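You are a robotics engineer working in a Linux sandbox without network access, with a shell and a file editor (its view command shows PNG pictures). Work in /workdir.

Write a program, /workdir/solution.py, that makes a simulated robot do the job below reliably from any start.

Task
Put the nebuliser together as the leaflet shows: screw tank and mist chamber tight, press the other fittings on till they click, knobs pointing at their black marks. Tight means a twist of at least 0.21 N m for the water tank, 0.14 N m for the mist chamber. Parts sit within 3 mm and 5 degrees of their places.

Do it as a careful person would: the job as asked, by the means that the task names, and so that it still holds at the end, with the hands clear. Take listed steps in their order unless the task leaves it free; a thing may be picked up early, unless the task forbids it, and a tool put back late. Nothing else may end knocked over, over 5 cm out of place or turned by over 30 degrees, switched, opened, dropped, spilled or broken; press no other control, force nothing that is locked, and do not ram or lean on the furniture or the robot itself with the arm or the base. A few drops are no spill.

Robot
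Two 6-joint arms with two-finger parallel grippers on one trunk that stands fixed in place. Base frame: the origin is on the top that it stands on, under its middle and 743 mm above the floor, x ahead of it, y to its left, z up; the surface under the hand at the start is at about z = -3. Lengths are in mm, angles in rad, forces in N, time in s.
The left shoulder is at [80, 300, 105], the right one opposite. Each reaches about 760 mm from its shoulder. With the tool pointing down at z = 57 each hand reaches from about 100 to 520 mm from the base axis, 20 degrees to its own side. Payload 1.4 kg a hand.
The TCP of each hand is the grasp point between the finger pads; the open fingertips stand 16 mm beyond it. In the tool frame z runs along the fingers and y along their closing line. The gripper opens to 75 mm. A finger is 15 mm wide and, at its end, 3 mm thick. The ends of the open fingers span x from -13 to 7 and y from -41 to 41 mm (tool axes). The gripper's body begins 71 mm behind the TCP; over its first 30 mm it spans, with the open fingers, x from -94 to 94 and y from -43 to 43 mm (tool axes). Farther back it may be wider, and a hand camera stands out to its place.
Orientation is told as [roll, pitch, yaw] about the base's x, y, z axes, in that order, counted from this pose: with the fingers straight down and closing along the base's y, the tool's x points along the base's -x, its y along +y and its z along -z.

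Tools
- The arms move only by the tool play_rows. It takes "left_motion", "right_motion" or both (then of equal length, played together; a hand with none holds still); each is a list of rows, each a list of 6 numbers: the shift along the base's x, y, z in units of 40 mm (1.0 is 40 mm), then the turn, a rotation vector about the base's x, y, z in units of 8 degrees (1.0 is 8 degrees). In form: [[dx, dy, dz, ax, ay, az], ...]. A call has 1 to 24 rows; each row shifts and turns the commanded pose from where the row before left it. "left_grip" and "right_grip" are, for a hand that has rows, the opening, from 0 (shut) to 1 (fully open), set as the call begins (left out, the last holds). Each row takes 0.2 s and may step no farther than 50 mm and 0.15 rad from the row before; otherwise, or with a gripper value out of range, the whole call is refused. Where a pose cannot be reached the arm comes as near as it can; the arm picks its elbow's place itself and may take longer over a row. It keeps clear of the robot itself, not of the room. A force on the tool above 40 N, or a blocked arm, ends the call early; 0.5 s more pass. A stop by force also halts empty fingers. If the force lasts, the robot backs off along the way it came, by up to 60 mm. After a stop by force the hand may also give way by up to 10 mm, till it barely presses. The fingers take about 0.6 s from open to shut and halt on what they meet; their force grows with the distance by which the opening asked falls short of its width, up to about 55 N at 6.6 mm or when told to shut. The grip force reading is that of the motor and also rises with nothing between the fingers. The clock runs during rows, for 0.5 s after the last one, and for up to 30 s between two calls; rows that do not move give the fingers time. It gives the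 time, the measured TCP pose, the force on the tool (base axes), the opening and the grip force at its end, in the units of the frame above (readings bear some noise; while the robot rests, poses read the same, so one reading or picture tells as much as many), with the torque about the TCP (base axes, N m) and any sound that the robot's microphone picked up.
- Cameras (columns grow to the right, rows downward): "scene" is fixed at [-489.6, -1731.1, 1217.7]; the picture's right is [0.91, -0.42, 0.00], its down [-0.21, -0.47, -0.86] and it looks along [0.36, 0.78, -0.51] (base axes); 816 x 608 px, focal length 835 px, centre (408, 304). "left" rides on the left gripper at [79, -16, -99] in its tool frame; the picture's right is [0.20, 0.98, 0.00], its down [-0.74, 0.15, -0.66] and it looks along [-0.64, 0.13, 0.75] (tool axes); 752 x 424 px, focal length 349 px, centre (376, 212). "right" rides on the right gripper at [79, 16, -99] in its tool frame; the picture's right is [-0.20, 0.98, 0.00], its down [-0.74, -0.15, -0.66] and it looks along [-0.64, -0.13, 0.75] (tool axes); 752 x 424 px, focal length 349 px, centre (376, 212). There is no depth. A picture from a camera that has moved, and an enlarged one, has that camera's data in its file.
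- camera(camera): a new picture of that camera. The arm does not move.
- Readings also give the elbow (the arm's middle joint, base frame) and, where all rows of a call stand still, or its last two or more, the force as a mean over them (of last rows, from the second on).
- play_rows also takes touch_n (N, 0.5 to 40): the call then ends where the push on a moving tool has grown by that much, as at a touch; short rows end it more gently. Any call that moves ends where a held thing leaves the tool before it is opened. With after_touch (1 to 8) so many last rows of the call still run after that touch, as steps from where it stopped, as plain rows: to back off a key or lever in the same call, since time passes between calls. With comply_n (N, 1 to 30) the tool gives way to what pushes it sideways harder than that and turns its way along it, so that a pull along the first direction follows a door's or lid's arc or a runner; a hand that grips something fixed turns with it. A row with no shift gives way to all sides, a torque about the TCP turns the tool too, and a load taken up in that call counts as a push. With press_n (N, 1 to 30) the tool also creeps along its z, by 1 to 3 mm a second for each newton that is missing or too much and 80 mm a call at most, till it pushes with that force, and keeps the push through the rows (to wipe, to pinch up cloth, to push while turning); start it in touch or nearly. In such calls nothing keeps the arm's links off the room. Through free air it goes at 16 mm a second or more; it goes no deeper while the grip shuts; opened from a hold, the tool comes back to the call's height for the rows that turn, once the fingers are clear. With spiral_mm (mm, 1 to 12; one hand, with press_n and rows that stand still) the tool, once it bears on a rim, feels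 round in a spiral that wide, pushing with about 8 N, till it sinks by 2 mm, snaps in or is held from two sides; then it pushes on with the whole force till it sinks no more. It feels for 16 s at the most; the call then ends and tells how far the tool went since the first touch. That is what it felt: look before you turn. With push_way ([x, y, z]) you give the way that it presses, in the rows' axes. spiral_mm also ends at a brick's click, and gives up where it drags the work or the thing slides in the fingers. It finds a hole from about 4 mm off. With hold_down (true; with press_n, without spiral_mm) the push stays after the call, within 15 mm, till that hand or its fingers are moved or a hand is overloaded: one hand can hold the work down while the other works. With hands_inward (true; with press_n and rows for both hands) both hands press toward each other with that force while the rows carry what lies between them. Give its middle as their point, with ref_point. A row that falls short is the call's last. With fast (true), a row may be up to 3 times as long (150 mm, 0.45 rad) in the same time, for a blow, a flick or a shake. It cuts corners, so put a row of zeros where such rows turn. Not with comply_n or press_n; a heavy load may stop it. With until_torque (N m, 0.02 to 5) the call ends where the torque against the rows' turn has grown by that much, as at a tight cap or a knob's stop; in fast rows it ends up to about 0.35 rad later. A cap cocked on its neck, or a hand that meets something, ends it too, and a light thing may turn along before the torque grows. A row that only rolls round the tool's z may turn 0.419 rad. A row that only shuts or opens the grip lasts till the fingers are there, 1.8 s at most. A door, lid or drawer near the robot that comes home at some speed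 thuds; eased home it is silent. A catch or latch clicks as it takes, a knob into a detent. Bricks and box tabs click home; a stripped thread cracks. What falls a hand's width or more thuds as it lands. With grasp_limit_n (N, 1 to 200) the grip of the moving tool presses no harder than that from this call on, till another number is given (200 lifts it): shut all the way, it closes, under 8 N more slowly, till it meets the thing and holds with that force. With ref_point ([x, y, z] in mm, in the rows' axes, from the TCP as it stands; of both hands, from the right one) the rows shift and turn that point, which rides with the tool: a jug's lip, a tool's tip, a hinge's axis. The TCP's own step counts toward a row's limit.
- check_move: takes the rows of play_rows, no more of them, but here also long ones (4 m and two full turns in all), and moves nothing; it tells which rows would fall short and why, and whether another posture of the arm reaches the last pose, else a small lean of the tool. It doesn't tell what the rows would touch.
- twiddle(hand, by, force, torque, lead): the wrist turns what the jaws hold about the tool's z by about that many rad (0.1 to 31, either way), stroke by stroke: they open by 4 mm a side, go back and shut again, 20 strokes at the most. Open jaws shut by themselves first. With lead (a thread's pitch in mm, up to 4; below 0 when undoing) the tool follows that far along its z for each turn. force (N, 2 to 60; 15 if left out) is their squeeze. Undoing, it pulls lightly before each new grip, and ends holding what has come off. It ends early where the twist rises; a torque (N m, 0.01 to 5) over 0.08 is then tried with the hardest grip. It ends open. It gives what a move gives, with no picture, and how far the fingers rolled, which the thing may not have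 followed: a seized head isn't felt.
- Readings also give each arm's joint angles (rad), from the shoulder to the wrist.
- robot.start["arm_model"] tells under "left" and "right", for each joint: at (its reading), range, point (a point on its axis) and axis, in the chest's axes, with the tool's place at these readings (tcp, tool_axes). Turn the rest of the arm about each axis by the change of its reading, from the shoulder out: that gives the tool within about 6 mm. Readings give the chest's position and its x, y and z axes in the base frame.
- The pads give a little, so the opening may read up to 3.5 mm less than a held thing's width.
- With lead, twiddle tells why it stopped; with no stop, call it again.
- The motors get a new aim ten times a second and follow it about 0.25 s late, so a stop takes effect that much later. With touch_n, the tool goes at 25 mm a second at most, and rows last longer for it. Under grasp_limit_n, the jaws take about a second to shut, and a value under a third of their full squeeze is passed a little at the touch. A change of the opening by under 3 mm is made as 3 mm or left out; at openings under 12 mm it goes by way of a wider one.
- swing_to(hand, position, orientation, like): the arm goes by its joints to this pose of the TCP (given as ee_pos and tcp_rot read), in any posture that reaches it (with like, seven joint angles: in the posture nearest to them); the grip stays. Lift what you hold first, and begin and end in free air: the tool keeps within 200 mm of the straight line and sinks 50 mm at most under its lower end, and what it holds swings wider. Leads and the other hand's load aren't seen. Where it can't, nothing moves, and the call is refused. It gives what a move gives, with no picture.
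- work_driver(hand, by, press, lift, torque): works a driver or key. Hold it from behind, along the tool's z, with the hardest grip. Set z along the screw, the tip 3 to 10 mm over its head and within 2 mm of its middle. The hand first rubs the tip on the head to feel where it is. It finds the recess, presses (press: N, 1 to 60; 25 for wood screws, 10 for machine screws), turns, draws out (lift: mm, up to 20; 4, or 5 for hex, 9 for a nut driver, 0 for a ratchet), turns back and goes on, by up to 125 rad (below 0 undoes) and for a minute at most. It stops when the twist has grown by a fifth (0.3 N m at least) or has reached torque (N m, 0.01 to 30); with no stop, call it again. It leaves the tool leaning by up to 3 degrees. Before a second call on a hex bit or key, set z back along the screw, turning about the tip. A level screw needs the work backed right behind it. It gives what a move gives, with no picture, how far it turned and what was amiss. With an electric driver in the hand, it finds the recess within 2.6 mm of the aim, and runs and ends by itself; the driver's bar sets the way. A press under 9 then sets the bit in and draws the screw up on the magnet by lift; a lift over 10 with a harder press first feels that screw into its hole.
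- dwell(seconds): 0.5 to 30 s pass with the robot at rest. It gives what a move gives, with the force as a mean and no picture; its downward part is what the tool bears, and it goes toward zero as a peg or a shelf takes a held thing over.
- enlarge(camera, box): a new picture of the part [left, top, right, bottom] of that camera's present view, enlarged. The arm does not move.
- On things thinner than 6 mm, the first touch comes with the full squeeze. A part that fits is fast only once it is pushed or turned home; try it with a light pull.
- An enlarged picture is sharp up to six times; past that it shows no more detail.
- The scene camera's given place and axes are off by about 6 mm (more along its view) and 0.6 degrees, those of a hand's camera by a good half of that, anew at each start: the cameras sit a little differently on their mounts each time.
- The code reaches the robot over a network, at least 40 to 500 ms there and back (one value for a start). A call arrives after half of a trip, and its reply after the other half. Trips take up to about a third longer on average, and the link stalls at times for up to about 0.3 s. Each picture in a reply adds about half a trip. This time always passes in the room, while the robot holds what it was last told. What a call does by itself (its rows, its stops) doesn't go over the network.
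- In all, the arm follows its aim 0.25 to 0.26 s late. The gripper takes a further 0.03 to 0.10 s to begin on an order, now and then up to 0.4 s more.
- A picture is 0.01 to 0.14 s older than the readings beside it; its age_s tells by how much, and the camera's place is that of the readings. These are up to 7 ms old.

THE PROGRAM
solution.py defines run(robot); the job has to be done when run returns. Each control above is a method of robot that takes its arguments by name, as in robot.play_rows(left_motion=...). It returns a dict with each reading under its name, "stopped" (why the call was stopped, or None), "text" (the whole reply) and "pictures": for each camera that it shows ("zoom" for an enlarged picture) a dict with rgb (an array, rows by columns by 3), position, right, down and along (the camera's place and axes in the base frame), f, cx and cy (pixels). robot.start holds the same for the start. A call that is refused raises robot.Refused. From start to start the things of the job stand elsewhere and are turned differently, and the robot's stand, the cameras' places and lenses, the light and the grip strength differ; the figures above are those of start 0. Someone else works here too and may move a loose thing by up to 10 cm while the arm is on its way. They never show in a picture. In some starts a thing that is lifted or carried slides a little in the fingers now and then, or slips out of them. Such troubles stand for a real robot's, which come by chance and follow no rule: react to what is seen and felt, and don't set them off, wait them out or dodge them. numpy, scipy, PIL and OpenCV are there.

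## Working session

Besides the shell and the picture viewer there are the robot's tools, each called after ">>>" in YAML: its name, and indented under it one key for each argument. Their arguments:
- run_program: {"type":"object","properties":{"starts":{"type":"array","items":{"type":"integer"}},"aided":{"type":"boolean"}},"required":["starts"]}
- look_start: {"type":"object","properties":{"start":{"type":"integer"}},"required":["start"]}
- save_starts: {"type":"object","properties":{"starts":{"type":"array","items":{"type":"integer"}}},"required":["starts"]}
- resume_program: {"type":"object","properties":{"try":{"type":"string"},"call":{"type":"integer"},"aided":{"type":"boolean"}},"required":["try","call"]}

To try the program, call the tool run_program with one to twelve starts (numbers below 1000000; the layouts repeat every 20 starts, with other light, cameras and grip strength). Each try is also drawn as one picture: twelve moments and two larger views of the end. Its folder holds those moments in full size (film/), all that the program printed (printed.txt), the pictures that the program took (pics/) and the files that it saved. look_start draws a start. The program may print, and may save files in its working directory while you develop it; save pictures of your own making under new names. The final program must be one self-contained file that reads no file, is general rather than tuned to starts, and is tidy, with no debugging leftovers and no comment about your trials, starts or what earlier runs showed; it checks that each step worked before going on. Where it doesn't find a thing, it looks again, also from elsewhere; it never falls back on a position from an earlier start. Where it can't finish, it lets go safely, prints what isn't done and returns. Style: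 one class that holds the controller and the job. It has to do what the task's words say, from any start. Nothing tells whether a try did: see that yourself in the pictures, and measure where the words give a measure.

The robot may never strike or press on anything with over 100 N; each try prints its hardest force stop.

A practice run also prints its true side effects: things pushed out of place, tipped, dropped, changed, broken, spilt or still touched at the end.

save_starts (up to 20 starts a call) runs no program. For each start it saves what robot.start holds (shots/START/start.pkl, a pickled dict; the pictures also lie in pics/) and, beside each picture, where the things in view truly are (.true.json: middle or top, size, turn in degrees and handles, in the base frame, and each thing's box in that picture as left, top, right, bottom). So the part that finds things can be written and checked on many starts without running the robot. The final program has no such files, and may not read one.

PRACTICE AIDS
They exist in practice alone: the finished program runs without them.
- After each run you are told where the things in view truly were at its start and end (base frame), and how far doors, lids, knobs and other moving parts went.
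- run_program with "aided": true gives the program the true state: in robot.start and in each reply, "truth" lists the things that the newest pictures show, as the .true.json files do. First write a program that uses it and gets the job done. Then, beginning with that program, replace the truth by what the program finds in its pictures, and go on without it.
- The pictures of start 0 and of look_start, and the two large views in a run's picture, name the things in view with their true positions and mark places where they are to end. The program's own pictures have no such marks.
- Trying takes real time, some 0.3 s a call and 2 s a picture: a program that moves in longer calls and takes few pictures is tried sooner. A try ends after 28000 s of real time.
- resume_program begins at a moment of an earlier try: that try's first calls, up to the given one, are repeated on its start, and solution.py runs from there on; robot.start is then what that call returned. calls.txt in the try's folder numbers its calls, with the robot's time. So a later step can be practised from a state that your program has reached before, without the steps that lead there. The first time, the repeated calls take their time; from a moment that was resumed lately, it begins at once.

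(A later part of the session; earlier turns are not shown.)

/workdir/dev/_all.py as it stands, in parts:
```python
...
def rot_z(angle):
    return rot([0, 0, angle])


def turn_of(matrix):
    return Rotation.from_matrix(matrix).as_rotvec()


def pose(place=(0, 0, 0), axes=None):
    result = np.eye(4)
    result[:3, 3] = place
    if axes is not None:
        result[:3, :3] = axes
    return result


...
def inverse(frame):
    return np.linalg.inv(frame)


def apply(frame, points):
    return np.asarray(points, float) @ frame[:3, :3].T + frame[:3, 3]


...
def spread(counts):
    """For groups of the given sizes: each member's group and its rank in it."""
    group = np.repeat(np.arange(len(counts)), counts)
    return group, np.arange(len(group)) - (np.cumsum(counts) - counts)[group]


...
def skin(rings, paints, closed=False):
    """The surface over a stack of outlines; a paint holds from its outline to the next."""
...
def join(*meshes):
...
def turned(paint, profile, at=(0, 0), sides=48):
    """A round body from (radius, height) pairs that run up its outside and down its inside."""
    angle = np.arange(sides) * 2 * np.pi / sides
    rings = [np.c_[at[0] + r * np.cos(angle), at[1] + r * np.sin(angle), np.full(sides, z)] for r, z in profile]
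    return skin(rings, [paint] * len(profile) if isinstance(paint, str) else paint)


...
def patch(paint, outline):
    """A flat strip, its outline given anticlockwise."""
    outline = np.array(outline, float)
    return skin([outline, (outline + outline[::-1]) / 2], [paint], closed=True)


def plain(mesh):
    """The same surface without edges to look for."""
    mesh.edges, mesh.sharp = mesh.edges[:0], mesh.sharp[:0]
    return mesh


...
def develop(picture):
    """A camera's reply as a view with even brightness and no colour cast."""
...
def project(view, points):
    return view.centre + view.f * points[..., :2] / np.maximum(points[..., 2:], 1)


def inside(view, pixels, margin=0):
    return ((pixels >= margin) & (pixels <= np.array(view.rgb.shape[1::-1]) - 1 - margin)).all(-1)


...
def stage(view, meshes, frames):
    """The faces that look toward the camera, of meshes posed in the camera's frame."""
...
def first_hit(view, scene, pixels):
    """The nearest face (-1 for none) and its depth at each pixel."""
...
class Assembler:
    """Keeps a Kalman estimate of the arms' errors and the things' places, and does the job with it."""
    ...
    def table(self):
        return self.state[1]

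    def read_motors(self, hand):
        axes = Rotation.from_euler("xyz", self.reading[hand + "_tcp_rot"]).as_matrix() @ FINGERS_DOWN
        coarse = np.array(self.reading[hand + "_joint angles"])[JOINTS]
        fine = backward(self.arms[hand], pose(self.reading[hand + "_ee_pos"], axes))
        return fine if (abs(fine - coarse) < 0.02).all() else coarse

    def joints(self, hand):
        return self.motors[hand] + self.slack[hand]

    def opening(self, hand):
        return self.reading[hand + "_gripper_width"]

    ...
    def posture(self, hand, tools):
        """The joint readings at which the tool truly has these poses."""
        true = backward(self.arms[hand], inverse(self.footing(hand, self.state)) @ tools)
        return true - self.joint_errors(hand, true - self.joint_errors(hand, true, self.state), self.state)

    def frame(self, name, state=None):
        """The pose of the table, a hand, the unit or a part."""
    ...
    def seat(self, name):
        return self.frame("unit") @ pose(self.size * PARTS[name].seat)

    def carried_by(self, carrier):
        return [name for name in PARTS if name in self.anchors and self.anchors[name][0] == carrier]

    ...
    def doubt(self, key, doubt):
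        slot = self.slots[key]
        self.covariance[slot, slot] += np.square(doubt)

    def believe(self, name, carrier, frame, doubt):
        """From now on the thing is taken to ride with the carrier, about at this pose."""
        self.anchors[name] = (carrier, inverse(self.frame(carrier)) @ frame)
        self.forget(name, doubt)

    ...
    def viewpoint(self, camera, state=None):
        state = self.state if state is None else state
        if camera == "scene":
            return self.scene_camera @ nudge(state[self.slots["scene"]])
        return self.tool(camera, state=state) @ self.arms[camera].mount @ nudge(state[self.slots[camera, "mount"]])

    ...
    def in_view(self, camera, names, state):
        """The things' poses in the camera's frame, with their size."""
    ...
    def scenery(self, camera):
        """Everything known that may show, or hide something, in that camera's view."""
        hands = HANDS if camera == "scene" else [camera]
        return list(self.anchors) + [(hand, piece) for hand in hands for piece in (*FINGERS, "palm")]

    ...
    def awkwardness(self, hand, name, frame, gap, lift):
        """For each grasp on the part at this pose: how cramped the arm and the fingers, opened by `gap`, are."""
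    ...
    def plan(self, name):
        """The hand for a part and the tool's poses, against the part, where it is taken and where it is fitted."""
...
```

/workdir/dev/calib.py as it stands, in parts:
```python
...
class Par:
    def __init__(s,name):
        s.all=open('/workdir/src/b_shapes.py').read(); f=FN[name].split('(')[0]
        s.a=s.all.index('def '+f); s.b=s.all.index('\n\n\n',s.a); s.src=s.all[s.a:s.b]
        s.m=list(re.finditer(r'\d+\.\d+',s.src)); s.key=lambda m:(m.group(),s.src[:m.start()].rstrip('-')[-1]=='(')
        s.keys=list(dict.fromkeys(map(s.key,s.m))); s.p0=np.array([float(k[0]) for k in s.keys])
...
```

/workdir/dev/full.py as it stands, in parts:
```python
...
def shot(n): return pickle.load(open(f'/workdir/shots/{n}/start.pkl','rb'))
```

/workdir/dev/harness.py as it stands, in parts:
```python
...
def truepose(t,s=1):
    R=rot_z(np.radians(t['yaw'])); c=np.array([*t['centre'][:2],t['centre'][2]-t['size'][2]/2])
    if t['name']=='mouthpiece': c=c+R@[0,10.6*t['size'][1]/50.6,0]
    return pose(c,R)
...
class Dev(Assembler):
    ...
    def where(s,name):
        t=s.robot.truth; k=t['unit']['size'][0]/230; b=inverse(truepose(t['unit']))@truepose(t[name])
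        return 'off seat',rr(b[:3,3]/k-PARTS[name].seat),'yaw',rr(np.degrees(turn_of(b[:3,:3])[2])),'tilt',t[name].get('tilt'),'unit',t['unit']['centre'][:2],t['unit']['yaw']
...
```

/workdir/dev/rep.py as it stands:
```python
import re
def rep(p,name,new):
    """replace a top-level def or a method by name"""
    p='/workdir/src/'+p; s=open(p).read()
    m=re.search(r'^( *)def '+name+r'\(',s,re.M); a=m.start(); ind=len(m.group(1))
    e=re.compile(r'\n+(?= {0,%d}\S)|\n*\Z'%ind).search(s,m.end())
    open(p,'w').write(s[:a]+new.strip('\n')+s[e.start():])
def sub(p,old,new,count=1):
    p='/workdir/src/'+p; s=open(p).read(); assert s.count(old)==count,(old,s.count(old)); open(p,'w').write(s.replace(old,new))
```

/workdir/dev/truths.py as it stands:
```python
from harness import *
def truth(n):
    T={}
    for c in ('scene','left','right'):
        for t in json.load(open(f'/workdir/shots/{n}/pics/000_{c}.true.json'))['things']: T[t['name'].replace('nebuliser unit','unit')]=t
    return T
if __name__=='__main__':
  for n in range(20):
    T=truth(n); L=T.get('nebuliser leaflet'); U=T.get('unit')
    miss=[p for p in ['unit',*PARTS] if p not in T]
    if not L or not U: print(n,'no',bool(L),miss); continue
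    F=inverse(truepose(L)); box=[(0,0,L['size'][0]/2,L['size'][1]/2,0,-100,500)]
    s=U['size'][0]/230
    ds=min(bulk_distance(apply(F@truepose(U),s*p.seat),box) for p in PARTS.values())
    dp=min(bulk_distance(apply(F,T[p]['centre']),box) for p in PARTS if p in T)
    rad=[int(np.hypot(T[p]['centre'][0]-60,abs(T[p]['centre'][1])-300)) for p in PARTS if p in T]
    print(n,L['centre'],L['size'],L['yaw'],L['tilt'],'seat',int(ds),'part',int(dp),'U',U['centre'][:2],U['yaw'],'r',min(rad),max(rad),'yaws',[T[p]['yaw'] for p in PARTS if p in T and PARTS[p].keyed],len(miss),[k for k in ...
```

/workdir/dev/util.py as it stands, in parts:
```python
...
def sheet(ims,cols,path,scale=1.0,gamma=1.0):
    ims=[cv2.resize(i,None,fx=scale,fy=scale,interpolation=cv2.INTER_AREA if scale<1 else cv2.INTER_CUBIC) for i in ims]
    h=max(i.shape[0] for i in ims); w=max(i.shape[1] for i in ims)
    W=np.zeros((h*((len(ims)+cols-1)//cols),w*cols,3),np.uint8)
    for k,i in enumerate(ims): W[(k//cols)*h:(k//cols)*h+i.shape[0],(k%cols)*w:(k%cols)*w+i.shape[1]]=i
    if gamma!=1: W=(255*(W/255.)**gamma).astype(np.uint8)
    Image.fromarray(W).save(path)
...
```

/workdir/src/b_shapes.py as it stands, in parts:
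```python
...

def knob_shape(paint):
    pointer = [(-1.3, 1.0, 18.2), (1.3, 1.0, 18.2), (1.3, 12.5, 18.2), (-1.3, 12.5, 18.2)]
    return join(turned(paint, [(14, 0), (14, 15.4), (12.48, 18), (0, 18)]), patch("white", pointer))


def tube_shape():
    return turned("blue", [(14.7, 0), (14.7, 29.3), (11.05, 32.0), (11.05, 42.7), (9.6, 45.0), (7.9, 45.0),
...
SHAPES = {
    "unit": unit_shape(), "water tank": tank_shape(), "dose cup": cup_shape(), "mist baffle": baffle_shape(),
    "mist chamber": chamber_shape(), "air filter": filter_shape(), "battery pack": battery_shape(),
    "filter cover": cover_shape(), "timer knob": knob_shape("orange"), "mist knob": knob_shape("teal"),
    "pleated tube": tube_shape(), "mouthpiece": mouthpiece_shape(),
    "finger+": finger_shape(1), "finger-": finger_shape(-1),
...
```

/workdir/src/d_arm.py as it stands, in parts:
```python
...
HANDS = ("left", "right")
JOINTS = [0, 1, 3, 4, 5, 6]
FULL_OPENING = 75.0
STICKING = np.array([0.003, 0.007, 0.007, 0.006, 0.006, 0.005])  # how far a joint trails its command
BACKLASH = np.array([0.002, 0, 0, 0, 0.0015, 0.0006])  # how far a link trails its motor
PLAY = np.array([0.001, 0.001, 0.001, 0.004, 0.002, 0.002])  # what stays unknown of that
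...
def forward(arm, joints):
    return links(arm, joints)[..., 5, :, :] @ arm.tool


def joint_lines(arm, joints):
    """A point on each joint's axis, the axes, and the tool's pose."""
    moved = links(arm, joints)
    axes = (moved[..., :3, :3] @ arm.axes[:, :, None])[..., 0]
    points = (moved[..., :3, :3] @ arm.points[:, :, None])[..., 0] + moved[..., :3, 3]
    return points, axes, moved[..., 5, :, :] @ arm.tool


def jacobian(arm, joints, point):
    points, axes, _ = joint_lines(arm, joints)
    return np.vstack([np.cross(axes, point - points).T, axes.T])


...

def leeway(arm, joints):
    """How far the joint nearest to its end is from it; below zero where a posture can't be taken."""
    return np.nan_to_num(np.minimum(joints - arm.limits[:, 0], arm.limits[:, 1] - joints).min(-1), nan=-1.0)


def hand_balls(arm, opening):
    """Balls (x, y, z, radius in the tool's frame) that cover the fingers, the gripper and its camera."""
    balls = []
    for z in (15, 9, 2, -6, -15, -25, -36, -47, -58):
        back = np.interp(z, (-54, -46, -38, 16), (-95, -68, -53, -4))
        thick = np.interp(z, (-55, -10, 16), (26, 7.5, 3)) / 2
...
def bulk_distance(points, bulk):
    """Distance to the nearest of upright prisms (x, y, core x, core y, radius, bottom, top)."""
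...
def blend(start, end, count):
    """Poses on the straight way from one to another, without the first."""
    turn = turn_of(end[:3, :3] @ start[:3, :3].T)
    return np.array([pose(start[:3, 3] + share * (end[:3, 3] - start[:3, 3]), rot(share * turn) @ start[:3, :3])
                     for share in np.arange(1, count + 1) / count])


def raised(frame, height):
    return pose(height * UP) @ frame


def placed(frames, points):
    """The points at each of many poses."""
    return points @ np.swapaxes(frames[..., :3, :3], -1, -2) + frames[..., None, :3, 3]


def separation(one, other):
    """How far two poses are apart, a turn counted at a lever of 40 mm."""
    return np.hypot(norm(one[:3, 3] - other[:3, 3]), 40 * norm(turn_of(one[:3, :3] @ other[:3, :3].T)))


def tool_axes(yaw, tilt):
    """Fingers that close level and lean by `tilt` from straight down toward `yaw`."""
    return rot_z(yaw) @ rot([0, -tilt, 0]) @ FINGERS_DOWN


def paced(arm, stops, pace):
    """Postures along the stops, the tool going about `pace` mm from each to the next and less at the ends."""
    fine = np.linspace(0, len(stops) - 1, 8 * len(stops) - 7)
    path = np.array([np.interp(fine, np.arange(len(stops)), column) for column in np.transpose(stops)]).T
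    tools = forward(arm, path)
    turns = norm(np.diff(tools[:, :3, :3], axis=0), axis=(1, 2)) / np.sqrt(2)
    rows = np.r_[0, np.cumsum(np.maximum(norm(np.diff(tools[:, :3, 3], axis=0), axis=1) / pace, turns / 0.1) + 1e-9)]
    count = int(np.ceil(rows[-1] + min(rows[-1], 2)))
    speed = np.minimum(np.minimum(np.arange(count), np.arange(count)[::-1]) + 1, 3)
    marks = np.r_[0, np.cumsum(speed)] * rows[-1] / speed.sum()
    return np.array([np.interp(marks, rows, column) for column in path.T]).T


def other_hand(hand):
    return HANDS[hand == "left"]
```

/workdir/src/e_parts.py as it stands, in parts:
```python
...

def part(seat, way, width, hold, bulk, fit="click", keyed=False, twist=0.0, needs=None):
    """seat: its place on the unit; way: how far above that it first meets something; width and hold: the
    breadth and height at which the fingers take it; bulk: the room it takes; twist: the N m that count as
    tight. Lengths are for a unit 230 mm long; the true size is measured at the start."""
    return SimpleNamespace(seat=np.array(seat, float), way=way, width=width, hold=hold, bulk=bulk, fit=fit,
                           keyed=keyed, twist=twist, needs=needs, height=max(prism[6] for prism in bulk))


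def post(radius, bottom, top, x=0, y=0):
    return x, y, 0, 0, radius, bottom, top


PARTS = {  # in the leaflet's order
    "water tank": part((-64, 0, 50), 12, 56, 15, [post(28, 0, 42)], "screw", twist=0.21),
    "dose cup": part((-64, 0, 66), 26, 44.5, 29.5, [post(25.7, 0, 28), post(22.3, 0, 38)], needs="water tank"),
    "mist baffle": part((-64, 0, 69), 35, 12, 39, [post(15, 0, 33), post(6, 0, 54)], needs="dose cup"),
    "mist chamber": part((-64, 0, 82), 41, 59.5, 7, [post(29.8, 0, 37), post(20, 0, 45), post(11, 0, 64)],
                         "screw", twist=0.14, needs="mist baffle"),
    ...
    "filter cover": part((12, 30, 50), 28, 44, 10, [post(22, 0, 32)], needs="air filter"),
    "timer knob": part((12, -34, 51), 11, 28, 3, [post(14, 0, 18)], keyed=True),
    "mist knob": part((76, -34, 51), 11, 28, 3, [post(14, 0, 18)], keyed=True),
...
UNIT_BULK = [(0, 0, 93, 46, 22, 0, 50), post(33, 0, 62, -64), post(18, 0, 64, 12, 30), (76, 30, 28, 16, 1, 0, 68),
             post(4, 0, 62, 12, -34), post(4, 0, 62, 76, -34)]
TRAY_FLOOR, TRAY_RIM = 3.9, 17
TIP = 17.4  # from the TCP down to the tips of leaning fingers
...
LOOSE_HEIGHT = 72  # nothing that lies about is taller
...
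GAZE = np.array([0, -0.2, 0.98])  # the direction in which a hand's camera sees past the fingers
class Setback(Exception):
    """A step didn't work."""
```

>>> resume_program:
  try: "020_start2"
  call: 373
  aided: true

```text
start 2: the program ran to its end; ended at 726 s after 30 calls; force stops 0; side effects: nb tube is still touched; picture: runs/021_start2/film.png
truly, at the start (base frame, mm): nebuliser unit middle [258.0, 79.0, 33.0], turned 49.0 degrees; dose cup middle [318.0, 302.0, 21.0], turned -103.0 degrees; mist baffle middle [395.0, 350.0, 29.0], turned -103.0 degrees; air filter middle [216.0, -178.0, 15.0], turned -103.0 degrees; water tank middle [471.0, 394.0, 23.0], turned -103.0 degrees; mist chamber middle [347.0, 427.0, 35.0], turned -103.0 degrees; pleated tube middle [444.0, 273.0, 25.0], turned -103.0 degrees; mouthpiece middle [345.0, -142.0, 18.0], turned -103.0 degrees; filter cover middle [241.0, -113.0, 17.0], turned -103.0 degrees; battery pack middle [327.0, -259.0, 27.0], turned -83.0 degrees; timer knob middle [189.0, -243.0, 10.0], turned -78.0 degrees; mist knob middle [257.0, -256.0, 10.0], turned -138.0 degrees; chamber tray middle [394.0, 345.0, 5.0], turned -103.0 degrees; controls tray middle [274.0, -191.0, 3.0], turned -103.0 degrees; nebuliser leaflet middle [576.0, 44.0, 129.0], turned -102.0 degrees
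truly, at the end (base frame, mm): nebuliser unit middle [258.0, 78.0, 33.0], turned 49.0 degrees; dose cup middle [213.0, 27.0, 88.0], turned -161.0 degrees; mist baffle middle [212.0, 27.0, 100.0], turned -168.0 degrees; air filter middle [216.0, -178.0, 15.0], turned -103.0 degrees; water tank middle [213.0, 27.0, 73.0], turned -166.0 degrees; mist chamber middle [213.0, 27.0, 119.0], turned -82.0 degrees; pleated tube middle [213.0, 27.0, 162.0], turned -154.0 degrees; mouthpiece middle [345.0, -142.0, 18.0], turned -103.0 degrees; filter cover middle [243.0, 109.0, 67.0], turned -84.0 degrees; battery pack middle [287.0, 160.0, 83.0], turned 48.0 degrees; timer knob middle [294.0, 64.0, 60.0], turned 50.0 degrees; mist knob middle [340.0, 115.0, 60.0], turned 68.0 degrees; controls tray middle [274.0, -191.0, 3.0], turned -103.0 degrees; nebuliser leaflet middle [576.0, 44.0, 129.0], turned -102.0 degrees; chamber tray middle [394.0, 346.0, 5.0], turned -102.0 degrees
in [216.9, 35.6, 177.9] [-0.03, -0.327, -0.962] F [1.5, -3.6, 4.1] T [0.05, 0.07, 0.03] [0.8, 1.8, 10.0] yaw 157.0 tilt 0
3 [217.0, 36.1, 177.6] [-0.028, -0.33, -0.962] F [-0.7, -1.5, 0.5] T [-0.02, -0.02, 0.04] [0.8, 1.8, 10.0] yaw 157.0 tilt 1
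5 [216.9, 36.0, 177.4] [-0.028, -0.328, -0.962] F [-1.2, 0.8, 0.7] T [-0.04, 0.01, 0.03] [0.8, 1.8, 10.0] yaw 157.0 tilt 1
5 [216.9, 36.0, 177.4] [-0.028, -0.328, -0.962] F [-0.1, -0.6, 1.7] T [-0.06, -0.04, 0.06] [0.8, 1.8, 10.0] yaw 157.0 tilt 1
5 [216.9, 36.0, 177.4] [-0.028, -0.328, -0.962] F [-1.3, 0.5, 1.5] T [-0.11, -0.05, 0.03] [0.8, 1.8, 10.0] yaw 157.0 tilt 1
8 [217.2, 35.9, 176.7] [-0.026, -0.328, -0.963] F [0.5, -1.5, 5.8] T [-0.06, 0.09, -0.01] [0.8, 1.8, 10.0] yaw 157.0 tilt 1
8 [217.1, 35.8, 176.7] [-0.026, -0.328, -0.963] F [0.2, -2.0, 5.4] T [-0.1, 0.02, -0.01] [0.8, 1.8, 10.0] yaw 157.0 tilt 1
12 [217.7, 35.7, 172.4] [-0.023, -0.321, -0.964] F [1.0, -3.0, 8.8] T [-0.07, -0.09, 0.0] [0.7, 0.5, 6.3] yaw 157.0 tilt 1
12 [217.4, 35.6, 171.4] [-0.023, -0.321, -0.964] F [2.4, -2.4, 12.0] T [-0.01, 0.02, 0.0] [0.7, 0.5, 5.3] yaw 157.0 tilt 1
16 [217.5, 36.0, 170.9] [-0.022, -0.326, -0.965] F [0.4, -3.6, 15.5] T [0.04, -0.06, 0.11] [0.1, 1.2, 4.4] yaw 157.0 tilt 1
   #394 None ['heard: snap']
20 [217.4, 37.1, 165.2] [-0.019, -0.316, -0.965] F [-1.1, 0.5, 11.9] T [-0.16, -0.14, 0.0] [0.7, 0.5, -0.2] yaw 157.0 tilt 1
25 [216.8, 38.1, 162.0] [-0.018, -0.314, -0.965] F [0.2, -1.9, 20.0] T [-0.02, -0.08, 0.04] [0.7, 0.5, -0.2] yaw 157.0 tilt 0
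25 [216.9, 38.0, 161.6] [-0.017, -0.319, -0.965] F [0.0, -1.4, 22.5] T [-0.05, -0.03, 0.08] [0.7, 0.5, -0.2] yaw 157.0 tilt 0
12 [217.8, 35.6, 164.8] [-0.023, -0.339, -0.963] F [-2.0, 0.4, 11.0] T [-0.04, -0.07, 0.09] [0.7, 0.5, -0.2] yaw 157.0 tilt 0
0 [217.5, 35.1, 165.6] [-0.029, -0.342, -0.96] F [-2.2, 2.7, -4.1] T [-0.1, -0.1, 0.04] [0.7, 0.5, -0.2] yaw 157.0 tilt 0
```

```bash
cd /workdir
cd dev && python - <<'E'
from rep import *
sub('d_arm.py','STICKING = np','STIFFNESS = np.array([80, 80, 80, 10, 10, 10]) * 1000.0  # N mm for each rad that a command lies ahead\nSTICKING = np')
rep('d_arm.py','leeway','''
def leeway(arm, joints):
    """How far a posture is from the joints\' ends and from the camera meeting the upper arm; below zero beyond."""
    points, _, tools = joint_lines(arm, joints)
    camera, upper = (end - points[..., 1, :] for end in ((tools @ arm.mount)[..., :3, 3], points[..., 2, :]))
    share = np.clip((camera * upper).sum(-1) / (upper * upper).sum(-1), 0, 1)[..., None]
    apart = (norm(camera - share * upper, axis=-1) - 90) / 250
    ends = np.minimum(joints - arm.limits[:, 0], arm.limits[:, 1] - joints).min(-1)
    return np.nan_to_num(np.minimum(ends, apart), nan=-1.0)
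''')
E
cat > t_plan.py <<'E'
from truths import *
class Fake:
    Refused=Exception
    def __init__(s,n): s.start=shot(n)
def world(n):
    A=Assembler(Fake(n)); T=truth(n); A.state[0]=T['unit']['size'][0]/230-1; A.state[1]=T['unit']['foot_top_z'][0]
    for k,t in T.items():
        if k=='unit' or k in PARTS: A.believe(k,'table',truepose(t),1)
    return A,T
if __name__=='__main__':
  for n in range(20):
    A,T=world(n); out=[]
    for name in PARTS:
        if name in T:
            p=A.plan(name)
            out.append(f'{name[-4:]}:'+('NONE' if p[1] is None else f'{p[1][0]}{np.degrees(np.arccos(-p[2][2,2])):.0f}/{p[0]:.1f}')) if p[0]>1 else 0
        A.believe(name,'unit',A.seat(name),1)
    print(n,*out)
E
python t_plan.py
```

```text
0 knob:r15/1.1 iece:NONE
1
2 pack:r25/1.2 knob:r25/1.4 iece:NONE
3
4
5 pack:NONE knob:NONE knob:NONE iece:NONE
6 pack:NONE knob:r15/1.3 iece:NONE
7 knob:r15/1.2
8 pack:r30/1.2 knob:NONE iece:NONE
9
10 iece:r30/1.1
11 pack:r35/4.2 knob:l30/1.5 knob:NONE iece:NONE
12
13 pack:NONE knob:l25/1.0 knob:NONE iece:NONE
14 pack:r10/1.5 knob:r15/1.2 knob:r15/1.0 iece:NONE
15 pack:r10/2.0 iece:l35/2.6
16 pack:r10/1.6 knob:r15/1.3 iece:NONE
17 pack:NONE knob:r15/1.3 iece:NONE
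18 iece:r30/2.5
19 iece:NONE
```

```bash
cd /workdir/dev && cat > t_tmp.py <<'E'
from t_plan import *
for n in range(20):
    A,T=world(n); out=[]
    for name in PARTS:
        if name in T and A.plan(name)[1] is None:
            out.append(name[-7:]+':'+' '.join(f'{h[0]}(%.1f %.1f)'%(A.awkwardness(h,name,A.frame(name),20,60).min(),A.awkwardness(h,name,A.seat(name),10,PARTS[name].way+12).min()) for h in HANDS)+' d%d'%np.degrees(turn_of((inverse(A.frame(name))@A.seat(name))[:3,:3])[2]))
        A.believe(name,'unit',A.seat(name),1)
    if out: print(n,' | '.join(out))
E
python t_tmp.py; python see.py 17 list 218 340
```

```text
0 thpiece:l(inf 1.1) r(0.0 0.3) d177
2 thpiece:l(0.4 0.3) r(0.1 inf) d152
5 ry pack:l(0.7 0.4) r(0.1 inf) d157 | er knob:l(0.2 0.2) r(0.1 0.7) d152 | st knob:l(0.4 0.2) r(0.0 inf) d-148 | thpiece:l(0.2 0.6) r(0.1 0.9) d177
6 ry pack:l(inf 0.1) r(0.1 0.2) d-122 | thpiece:l(inf 0.8) r(0.0 0.8) d-102
8 st knob:l(9.1 0.1) r(0.1 0.7) d-162 | thpiece:l(0.6 0.3) r(0.1 inf) d163
11 st knob:l(0.4 0.1) r(0.2 0.9) d-157 | thpiece:l(0.2 0.2) r(0.1 inf) d168
13 ry pack:l(1.0 0.1) r(0.1 inf) d126 | st knob:l(0.4 0.1) r(0.2 0.6) d-178 | thpiece:l(0.2 0.2) r(0.1 inf) d147
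14 thpiece:l(inf 0.6) r(0.0 0.4) d-107
16 thpiece:l(inf 0.9) r(0.1 0.4) d-94
17 ry pack:l(inf 0.1) r(0.1 0.2) d-114 | thpiece:l(inf 0.3) r(0.0 0.6) d-93
19 thpiece:l(inf 0.6) r(0.0 inf) d126
218 unit+ 0.68/0.6; 220 ry pack 0.69/2.6; 222 ry pack 0.60/4.6; 229 ry pack 0.60/2.4; 232 ry pack+ 0.66/1.1; 235 ry pack+ 0.71/1.8; 240 ry pack+ 0.65/1.3; 252 unit+ 0.67/2.3; 254 r cover 0.79/1.5; 256 r cover 0.75/0.6; 262 r cover 0.67/0.6; 264 r cover+ 0.67/1.1; 269 r cover+ 0.66/1.4; 271 r cover+ 0.65/2.8; 283 unit+ 0.73/2.0; 285 er knob 0.19/0.4; 287 er knob 0.67/1.6; 291 er knob 0.62/0.8; 294 er knob+ 0.69/2.8; 299 er knob+ 0.70/2.0; 304 er knob+ 0.65/3.5; 316 unit+ 0.69/2.1; 318 st knob 0.74/0.7; 320 st knob 0.63/2.0; 324 st knob 0.63/0.6; 327 st knob+ 0.71/2.3; 332 st knob+ 0.72/1.6; 337 st knob+ 0.65/1.3
```

```bash
cd /workdir/dev && K=0.8 C=2 python see.py 17 291 324 222 229 220 318
```

```text
291 timer knob [0.62, 0.8] [0.63]
324 mist knob [0.63, 0.59] [0.64]
222 battery pack [0.6, 4.6] [0.5]
229 battery pack [0.6, 2.38] [0.51]
220 battery pack [0.69, 2.56] [0.6]
318 mist knob [0.74, 0.73] [0.75]
drawn
```

View /workdir/pics/a.png

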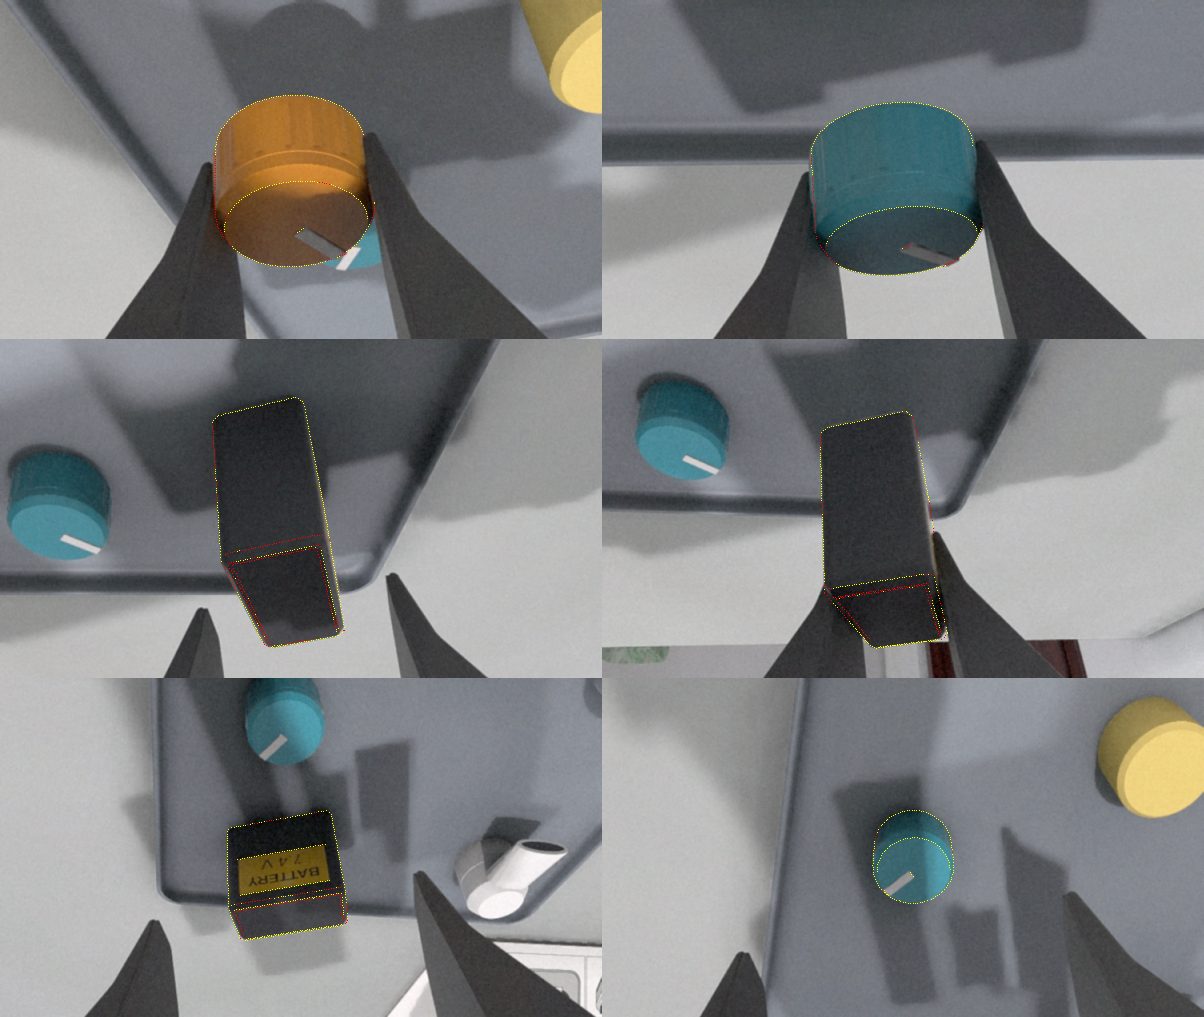

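```bash
cd /workdir && mkdir -p old && cp -r src old/src_ctx3 && cd dev && python - <<'E'
from rep import *
rep('b_shapes.py','knob_shape','''
def knob_shape(paint):
    pointer = [[(-1.25, 0.6, z), (1.25, 0.6, z), (1.25, 12.9, z), (-1.25, 12.9, z)] for z in (18, 18.6)]
    return join(turned(paint, [(14, 0), (14, 15.4), (12.48, 18), (0, 18)]),
                skin(pointer, ["white"]), plain(patch("white", pointer[1])))
''')
rep('d_arm.py','leeway','''
def leeway(arm, joints):
    """How much a posture has to spare; below zero where it isn\'t to be taken.

    The joints must be within their ends, and the camera off the upper arm and on the robot\'s side of the hand."""
    points, _, tools = joint_lines(arm, joints)
    camera, upper = (end - points[..., 1, :] for end in ((tools @ arm.mount)[..., :3, 3], points[..., 2, :]))
    share = np.clip((camera * upper).sum(-1) / (upper * upper).sum(-1), 0, 1)[..., None]
    apart = (norm(camera - share * upper, axis=-1) - 90) / 250
    ends = np.minimum(joints - arm.limits[:, 0], arm.limits[:, 1] - joints).min(-1)
    return np.nan_to_num(np.min([ends, apart, 0.3 - tools[..., 0, 0]], axis=0), nan=-1.0)
''')
rep('d_arm.py','jacobian','''
def strain(arm, joints, force):
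    """How far the joints\' commands must lie ahead for the tool to push with that force."""
    points, axes, tools = joint_lines(arm, joints)
    return (np.cross(axes, tools[..., None, :3, 3] - points) * force[..., None, :]).sum(-1) / STIFFNESS
''')
s=open('../src/e_parts.py').read()
s=s.replace(', needs=None','').replace(' needs=needs,','')
import re
s=re.sub(r', needs="[a-z ]+"','',s)
s=s.replace('post(22.3, 0, 38)])','post(22.3, 0, 38)], "rest")').replace('post(6, 0, 54)])','post(6, 0, 54)], "rest")').replace('-34, 51)','-34, 50.3)')
s=s.replace('TRAY_FLOOR, TRAY_RIM','TRUNK = [post(45, 0, 600)]\nTRAY_FLOOR, TRAY_RIM')
open('../src/e_parts.py','w').write(s)
E
cat > ../src/g_motion.py <<'E'
    # ------------------------------------------------------------ moving

    def play(self, hand, commands, opening=None, **options):
        """Commands the postures, one a row. False if the robot stopped on the way."""
        arm = self.arms[hand]
        if np.isnan(commands).any():
            raise Setback("a place is out of reach")
        if opening is not None:
            options[hand + "_grip"] = float(np.clip(opening / FULL_OPENING, 0, 1))
        commands = in_short_steps(arm, np.vstack([self.command[hand], commands]))
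        for first in range(0, len(commands) - 1, 24):
            some = commands[first:first + 25]
            shifts, turns = steps_between(forward(arm, some))
            options[hand + "_motion"] = np.c_[shifts / 40, np.degrees(turns) / 8].tolist()
            self.reading = self.call("play_rows", **options)
            self.command[hand], self.motors[hand] = some[-1], self.read_motors(hand)
            if self.reading["stopped"] or "out of reach" in self.reading["text"]:
                self.command[hand] = self.motors[hand]
                return False
        return True

    def drive(self, hand, path, pace=30, opening=None, press=None, **options):
        """Leads the arm through the postures, commanding ahead of them by what its friction holds back.

        In touch with something, `press` is the force with which the tool bears down meanwhile."""
        arm, before = self.arms[hand], self.motors[hand]
        if np.isnan(path).any():
            raise Setback("a place is out of reach")
        path = paced(arm, np.vstack([self.joints(hand), path]), pace)
        wake = path.copy()
        for row in range(1, len(path)):
            wake[row] = np.clip(wake[row - 1], path[row] - 0.006, path[row] + 0.006)
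        heading = np.sign(path - wake) * np.clip(abs(path - wake) / 0.0012 - 0.5, 0, 1)
        commands = path + heading * (STICKING + BACKLASH) - (1 - abs(heading)) * self.slack[hand]
        commands += strain(arm, path, -(press or 0) * UP)
        done = self.play(hand, np.vstack([commands[1:], commands[-1]]), opening, **options)
        after, far = self.motors[hand], np.ptp(path, axis=0) > 0.015
        self.lag = (self.command[hand] - after, heading[-1], after - before)
        self.slack[hand] = np.clip(np.where(far, wake[-1] - path[-1], path[0] - after), -BACKLASH, BACKLASH)
        if done and press is None:
            moved = (abs(np.diff(path, axis=0)).sum(0) > 0.008) | (abs(after - before) > 0.002)
            lead = np.clip(self.command[hand] - after, -STICKING, STICKING)
            self.command[hand] = after + np.where(moved & (abs(heading[-1]) == 1), heading[-1] * STICKING, lead)
        self.shake(hand, np.ptp(path, axis=0).max())
        return done

    def move(self, hand, path, pace=30, **options):
        if not self.drive(hand, path, pace, **options):
            raise Setback(f"the {hand} arm was stopped ({self.reading['stopped'] or 'out of reach'})")

    def shake(self, hand, angle):
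        """What was known of the joints' play fades as they move."""
        slot, kept = self.slots[hand, "play"], 0.9 * np.exp(-angle / 0.4)
        self.state[slot] *= kept
        self.covariance[slot] *= kept
        self.covariance[:, slot] *= kept
        self.doubt((hand, "play"), PLAY * np.sqrt(1 - kept ** 2))

    def slide(self, hand, tool, pace=12, **options):
        """Moves the tool straight to a pose."""
        self.move(hand, self.posture(hand, blend(self.tool(hand), tool, 8)), pace, **options)

    def settle(self, hand, tool, within=0.5):
        """Brings the tool close to a pose. A short run-up, always from the same side, gets past the friction."""
        goal, above = self.posture(hand, np.array([tool, raised(tool, 4)]))
        run_up = np.where(abs(above - goal) > 0.005, above - goal, np.where(above - goal < -0.001, -0.005, 0.005))
        for _ in range(4):
            if separation(self.tool(hand), tool) < within:
                break
            self.move(hand, [goal + run_up, goal], 3)

    def grip(self, hand, opening):
        self.play(hand, np.tile(self.command[hand], (4, 1)), opening, grasp_limit_n=200 if opening else SQUEEZE)

    def distances(self, points, without=()):
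        """How far points are from the robot's trunk and the things that stand on the table."""
        nearest = np.minimum(bulk_distance(points, TRUNK), 60)
        for name, (carrier, _) in self.anchors.items():
            if name not in without and carrier not in HANDS:
                local = apply(inverse(self.frame(name)), points) / self.size
                near = norm(local, axis=-1) < (200 if name == "unit" else 110)
                bulk = UNIT_BULK if name == "unit" else PARTS[name].bulk
                nearest[near] = np.minimum(nearest[near], self.size * bulk_distance(local[near], bulk))
        return nearest

    def headroom(self, hand, tools, opening):
        """How far the hand and what it holds are, at each tool pose, from all that may stand about."""
        balls = hand_balls(self.arms[hand], opening)
        for name in self.carried_by(hand):
            points = apply(inverse(self.tool(hand)) @ self.frame(name), SHAPES[name].points[::7] * self.size)
            balls = np.vstack([balls, np.c_[points, np.ones(len(points))]])
        points = placed(tools, balls[:, :3])
        return (np.minimum(self.distances(points), points[..., 2] - self.table - LOOSE_HEIGHT) - balls[:, 3]).min(1)

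    def travel(self, hand, tool, opening=None):
        """Takes the hand to a pose by a way that leads over everything, the arm drawn in while it swings."""
        arm, other, start = self.arms[hand], other_hand(hand), self.tool(hand)
        if norm(blend(start, tool, 6)[:, :2, 3] - self.tool(other)[:2, 3], axis=1).min() < 330:
            self.park(other)
        best = (-np.inf, None)
        for lift in (0, 25, 50, 80, 120, 170):
            level = max(start[2, 3], tool[2, 3]) + lift - 25
            up, down = (self.posture(hand, blend(end, raised(end, max(level - end[2, 3], 0) * bool(lift)), 2))
                        for end in (start, tool))
            middle = self.tool(hand, (up[-1] + down[-1]) / 2)
            reach = (middle[:3, 3] - arm.points[0]) * [1, 1, 0]
            if abs(up[-1, 0] - down[-1, 0]) > 0.3:
                middle[:3, 3] += reach * (np.clip(norm(reach), 230, 340) / norm(reach) - 1)
            stops = np.array([self.joints(hand), *up, self.posture(hand, middle), *down[::-1], self.posture(hand, tool)])
            stops = np.clip(stops[~np.isnan(stops).any(1)], *(arm.limits.T + [[0.03], [-0.03]]))
            tools = self.tool(hand, paced(arm, stops, 25))
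            room = self.headroom(hand, tools, max(self.opening(hand), opening or 0))
            gone, left = (norm(tools[:, :2, 3] - end[:2, 3], axis=1) for end in (start, tool))
            lack = (room - np.minimum(18, np.minimum(room[0] + gone / 2, room[-1] + left / 2) - 3)).min()
            if lack > best[0]:
                best = (lack, stops[1:])
            if lack >= 0:
                break
        self.move(hand, best[1], opening=opening)

    def park(self, hand):
        base = self.arms[hand].points[0]
        tool = pose([*base[:2], self.table + 200], rot_z(np.sign(base[1]) * 0.9)) @ pose([240, 0, 0], tool_axes(0, 0.4))
        if separation(self.tool(hand), tool) > 25:
            self.travel(hand, tool)

    def outlook(self, hand, target, distance, yaw=0.0, tilt=0.2):
        """A pose within reach from which the hand's camera sees the target clear of the fingers."""
        arm = self.arms[hand]
        bearing = np.arctan2(*(target - arm.points[0])[1::-1])
        choices = np.array(list(product(distance * np.linspace(0.7, 1.7, 11), np.arange(-0.2, 1, 0.1), np.arange(-6, 7) / 4)))
        tools = np.array([pose(target, tool_axes(bearing + turn, lean)) @ pose(-apply(arm.mount, far * GAZE))
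                          for far, lean, turn in choices])
        cost = norm((choices - [distance, tilt, yaw]) / [distance, 1, 3], axis=1)
        cost += 10 * (self.headroom(hand, tools, FULL_OPENING) < 20) + 100 * (leeway(arm, self.posture(hand, tools)) < 0.06)
        cost += 5 * (np.minimum(tools[:, 0, 3], (tools @ arm.mount)[:, 0, 3]) < arm.points[1, 0] + 30)
        return tools[cost.argmin()]

E
python - <<'E'
from rep import *
sub('d_arm.py','def paced(arm','''def steps_between(tools):
    """The shifts and the rotation vectors that lead from each pose to the next."""
    return np.diff(tools[:, :3, 3], axis=0), turn_of(tools[1:, :3, :3] @ tools[:-1, :3, :3].transpose(0, 2, 1))


def between(postures, marks):
    """The postures at fractional indices."""
    return np.array([np.interp(marks, np.arange(len(postures)), column) for column in np.transpose(postures)]).T


def in_short_steps(arm, postures):
    """The postures, with more put in where a step is too long for a row."""
    shifts, turns = steps_between(forward(arm, postures))
    counts = 1 + np.maximum(norm(shifts, axis=1) / 44, norm(turns, axis=1) / 0.135).astype(int)
    step, rank = spread(counts)
    return between(postures, np.r_[0, step + (rank + 1) / counts[step]])


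def paced(arm''')
rep('d_arm.py','paced','''
def paced(arm, stops, pace):
    """Postures along the stops, the tool going about `pace` mm from each to the next and less at the ends."""
    path = between(stops, np.linspace(0, len(stops) - 1, 8 * len(stops) - 7))
    shifts, turns = steps_between(forward(arm, path))
    rows = np.r_[0, np.cumsum(np.maximum(norm(shifts, axis=1) / pace, norm(turns, axis=1) / 0.1) + 1e-9)]
    count = int(np.ceil(rows[-1] + min(rows[-1], 2)))
    speed = np.minimum(np.minimum(np.arange(count), np.arange(count)[::-1]) + 1, 3)
    return between(path, np.interp(np.r_[0, np.cumsum(speed)] * rows[-1] / speed.sum(), rows, np.arange(len(path))))
''')
sub('d_arm.py','FULL_OPENING = 75.0','FULL_OPENING = 75.0\nSQUEEZE = 50  # N')
E
cat > t_cover.py <<'E'
from t_plan import *
A=Assembler(Fake(0)); ims=[]
LO=eval(sys.argv[1])
P=np.array([t['centre'] for n in range(20) for k,t in truth(n).items() if k in PARTS]); P[:,1]=abs(P[:,1]); print(P.min(0),P.max(0))
U=np.array([truth(n)['unit']['centre'] for n in range(20)])
seen=np.zeros(len(P),bool)
for x,y,d,yaw,tilt in LO:
    T=A.outlook('left',np.array([x,y,0.]),d,yaw,tilt); A.motors['left']=A.posture('left',T); C=A.viewpoint('left')
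    v=develop(A.robot.start['pictures']['left']); v.rgb[:]=120
    names=A.scenery('left'); sc=stage(v,[SHAPES[n[1]] for n in names],A.in_view('left',names,A.state))
    im=np.full(v.rgb.shape,200,np.uint8)
    for c in sc.corners: cv2.fillConvexPoly(im,c.astype(np.int32),(60,60,60))
    for gx in range(100,501,100):
        for gy in range(-400,701,10):
            p=apply(inverse(C),[gx,gy,0])
            if p[2]>50: cv2.circle(im,tuple(project(v,p).astype(int).tolist()),5 if gy==0 else 3 if gy%100==0 else 1,(0,0,0),-1)
    p=apply(inverse(C),P); px=project(v,p); ok=inside(v,px,35)&(first_hit(v,sc,px)[0]<0)&(p[:,2]<480); seen|=ok
    for q in px[p[:,2]>50]: cv2.circle(im,tuple(q.astype(int).tolist()),3,(255,0,0),-1)
    p=apply(inverse(C),U)
    for q in project(v,p)[p[:,2]>50]: cv2.circle(im,tuple(q.astype(int).tolist()),5,(0,0,255),-1)
    print((x,y),'tcp',rr(T[:3,3],0),'cam',rr(C[:3,3],0),'q',rr(A.motors['left'],2),rr([ok.mean(),seen.mean()],2)); ims.append(im)
sheet(ims,3,'../pics/a.png',0.5)
E
python t_cover.py "[(300,50,380,0,0),(330,300,380,0,0),(300,250,380,-1.2,0),(280,450,380,.8,0),(280,450,380,0,0),(280,150,380,-.5,0)]"
```

```text
[143.  19.   3.] [496. 508.  35.]
(300, 50) tcp [232.0, 102.0, 158.0] cam [159.0, 153.0, 249.0] q [0.85, 0.05, 1.63, 1.36, 1.58, 0.04] [0.25, 0.25]
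(330, 300) tcp [246.0, 287.0, 158.0] cam [158.0, 270.0, 249.0] q [0.06, -0.24, 1.89, 1.39, 1.58, 0.06] [0.73, 0.81]
(300, 250) tcp [278.0, 332.0, 158.0] cam [250.0, 418.0, 249.0] q [-0.02, -0.19, 1.85, 1.47, 1.47, -1.48] [0.75, 0.92]
(280, 450) tcp [274.0, 365.0, 158.0] cam [272.0, 275.0, 249.0] q [-0.39, -0.14, 1.81, 1.41, 1.65, 0.95] [0.19, 0.96]
(280, 450) tcp [218.0, 392.0, 158.0] cam [155.0, 328.0, 249.0] q [-0.54, -0.26, 1.9, 1.4, 1.58, 0.06] [0.43, 0.96]
(280, 150) tcp [230.0, 219.0, 158.0] cam [174.0, 290.0, 249.0] q [0.52, -0.25, 1.89, 1.41, 1.52, -0.57] [0.53, 0.98]
```

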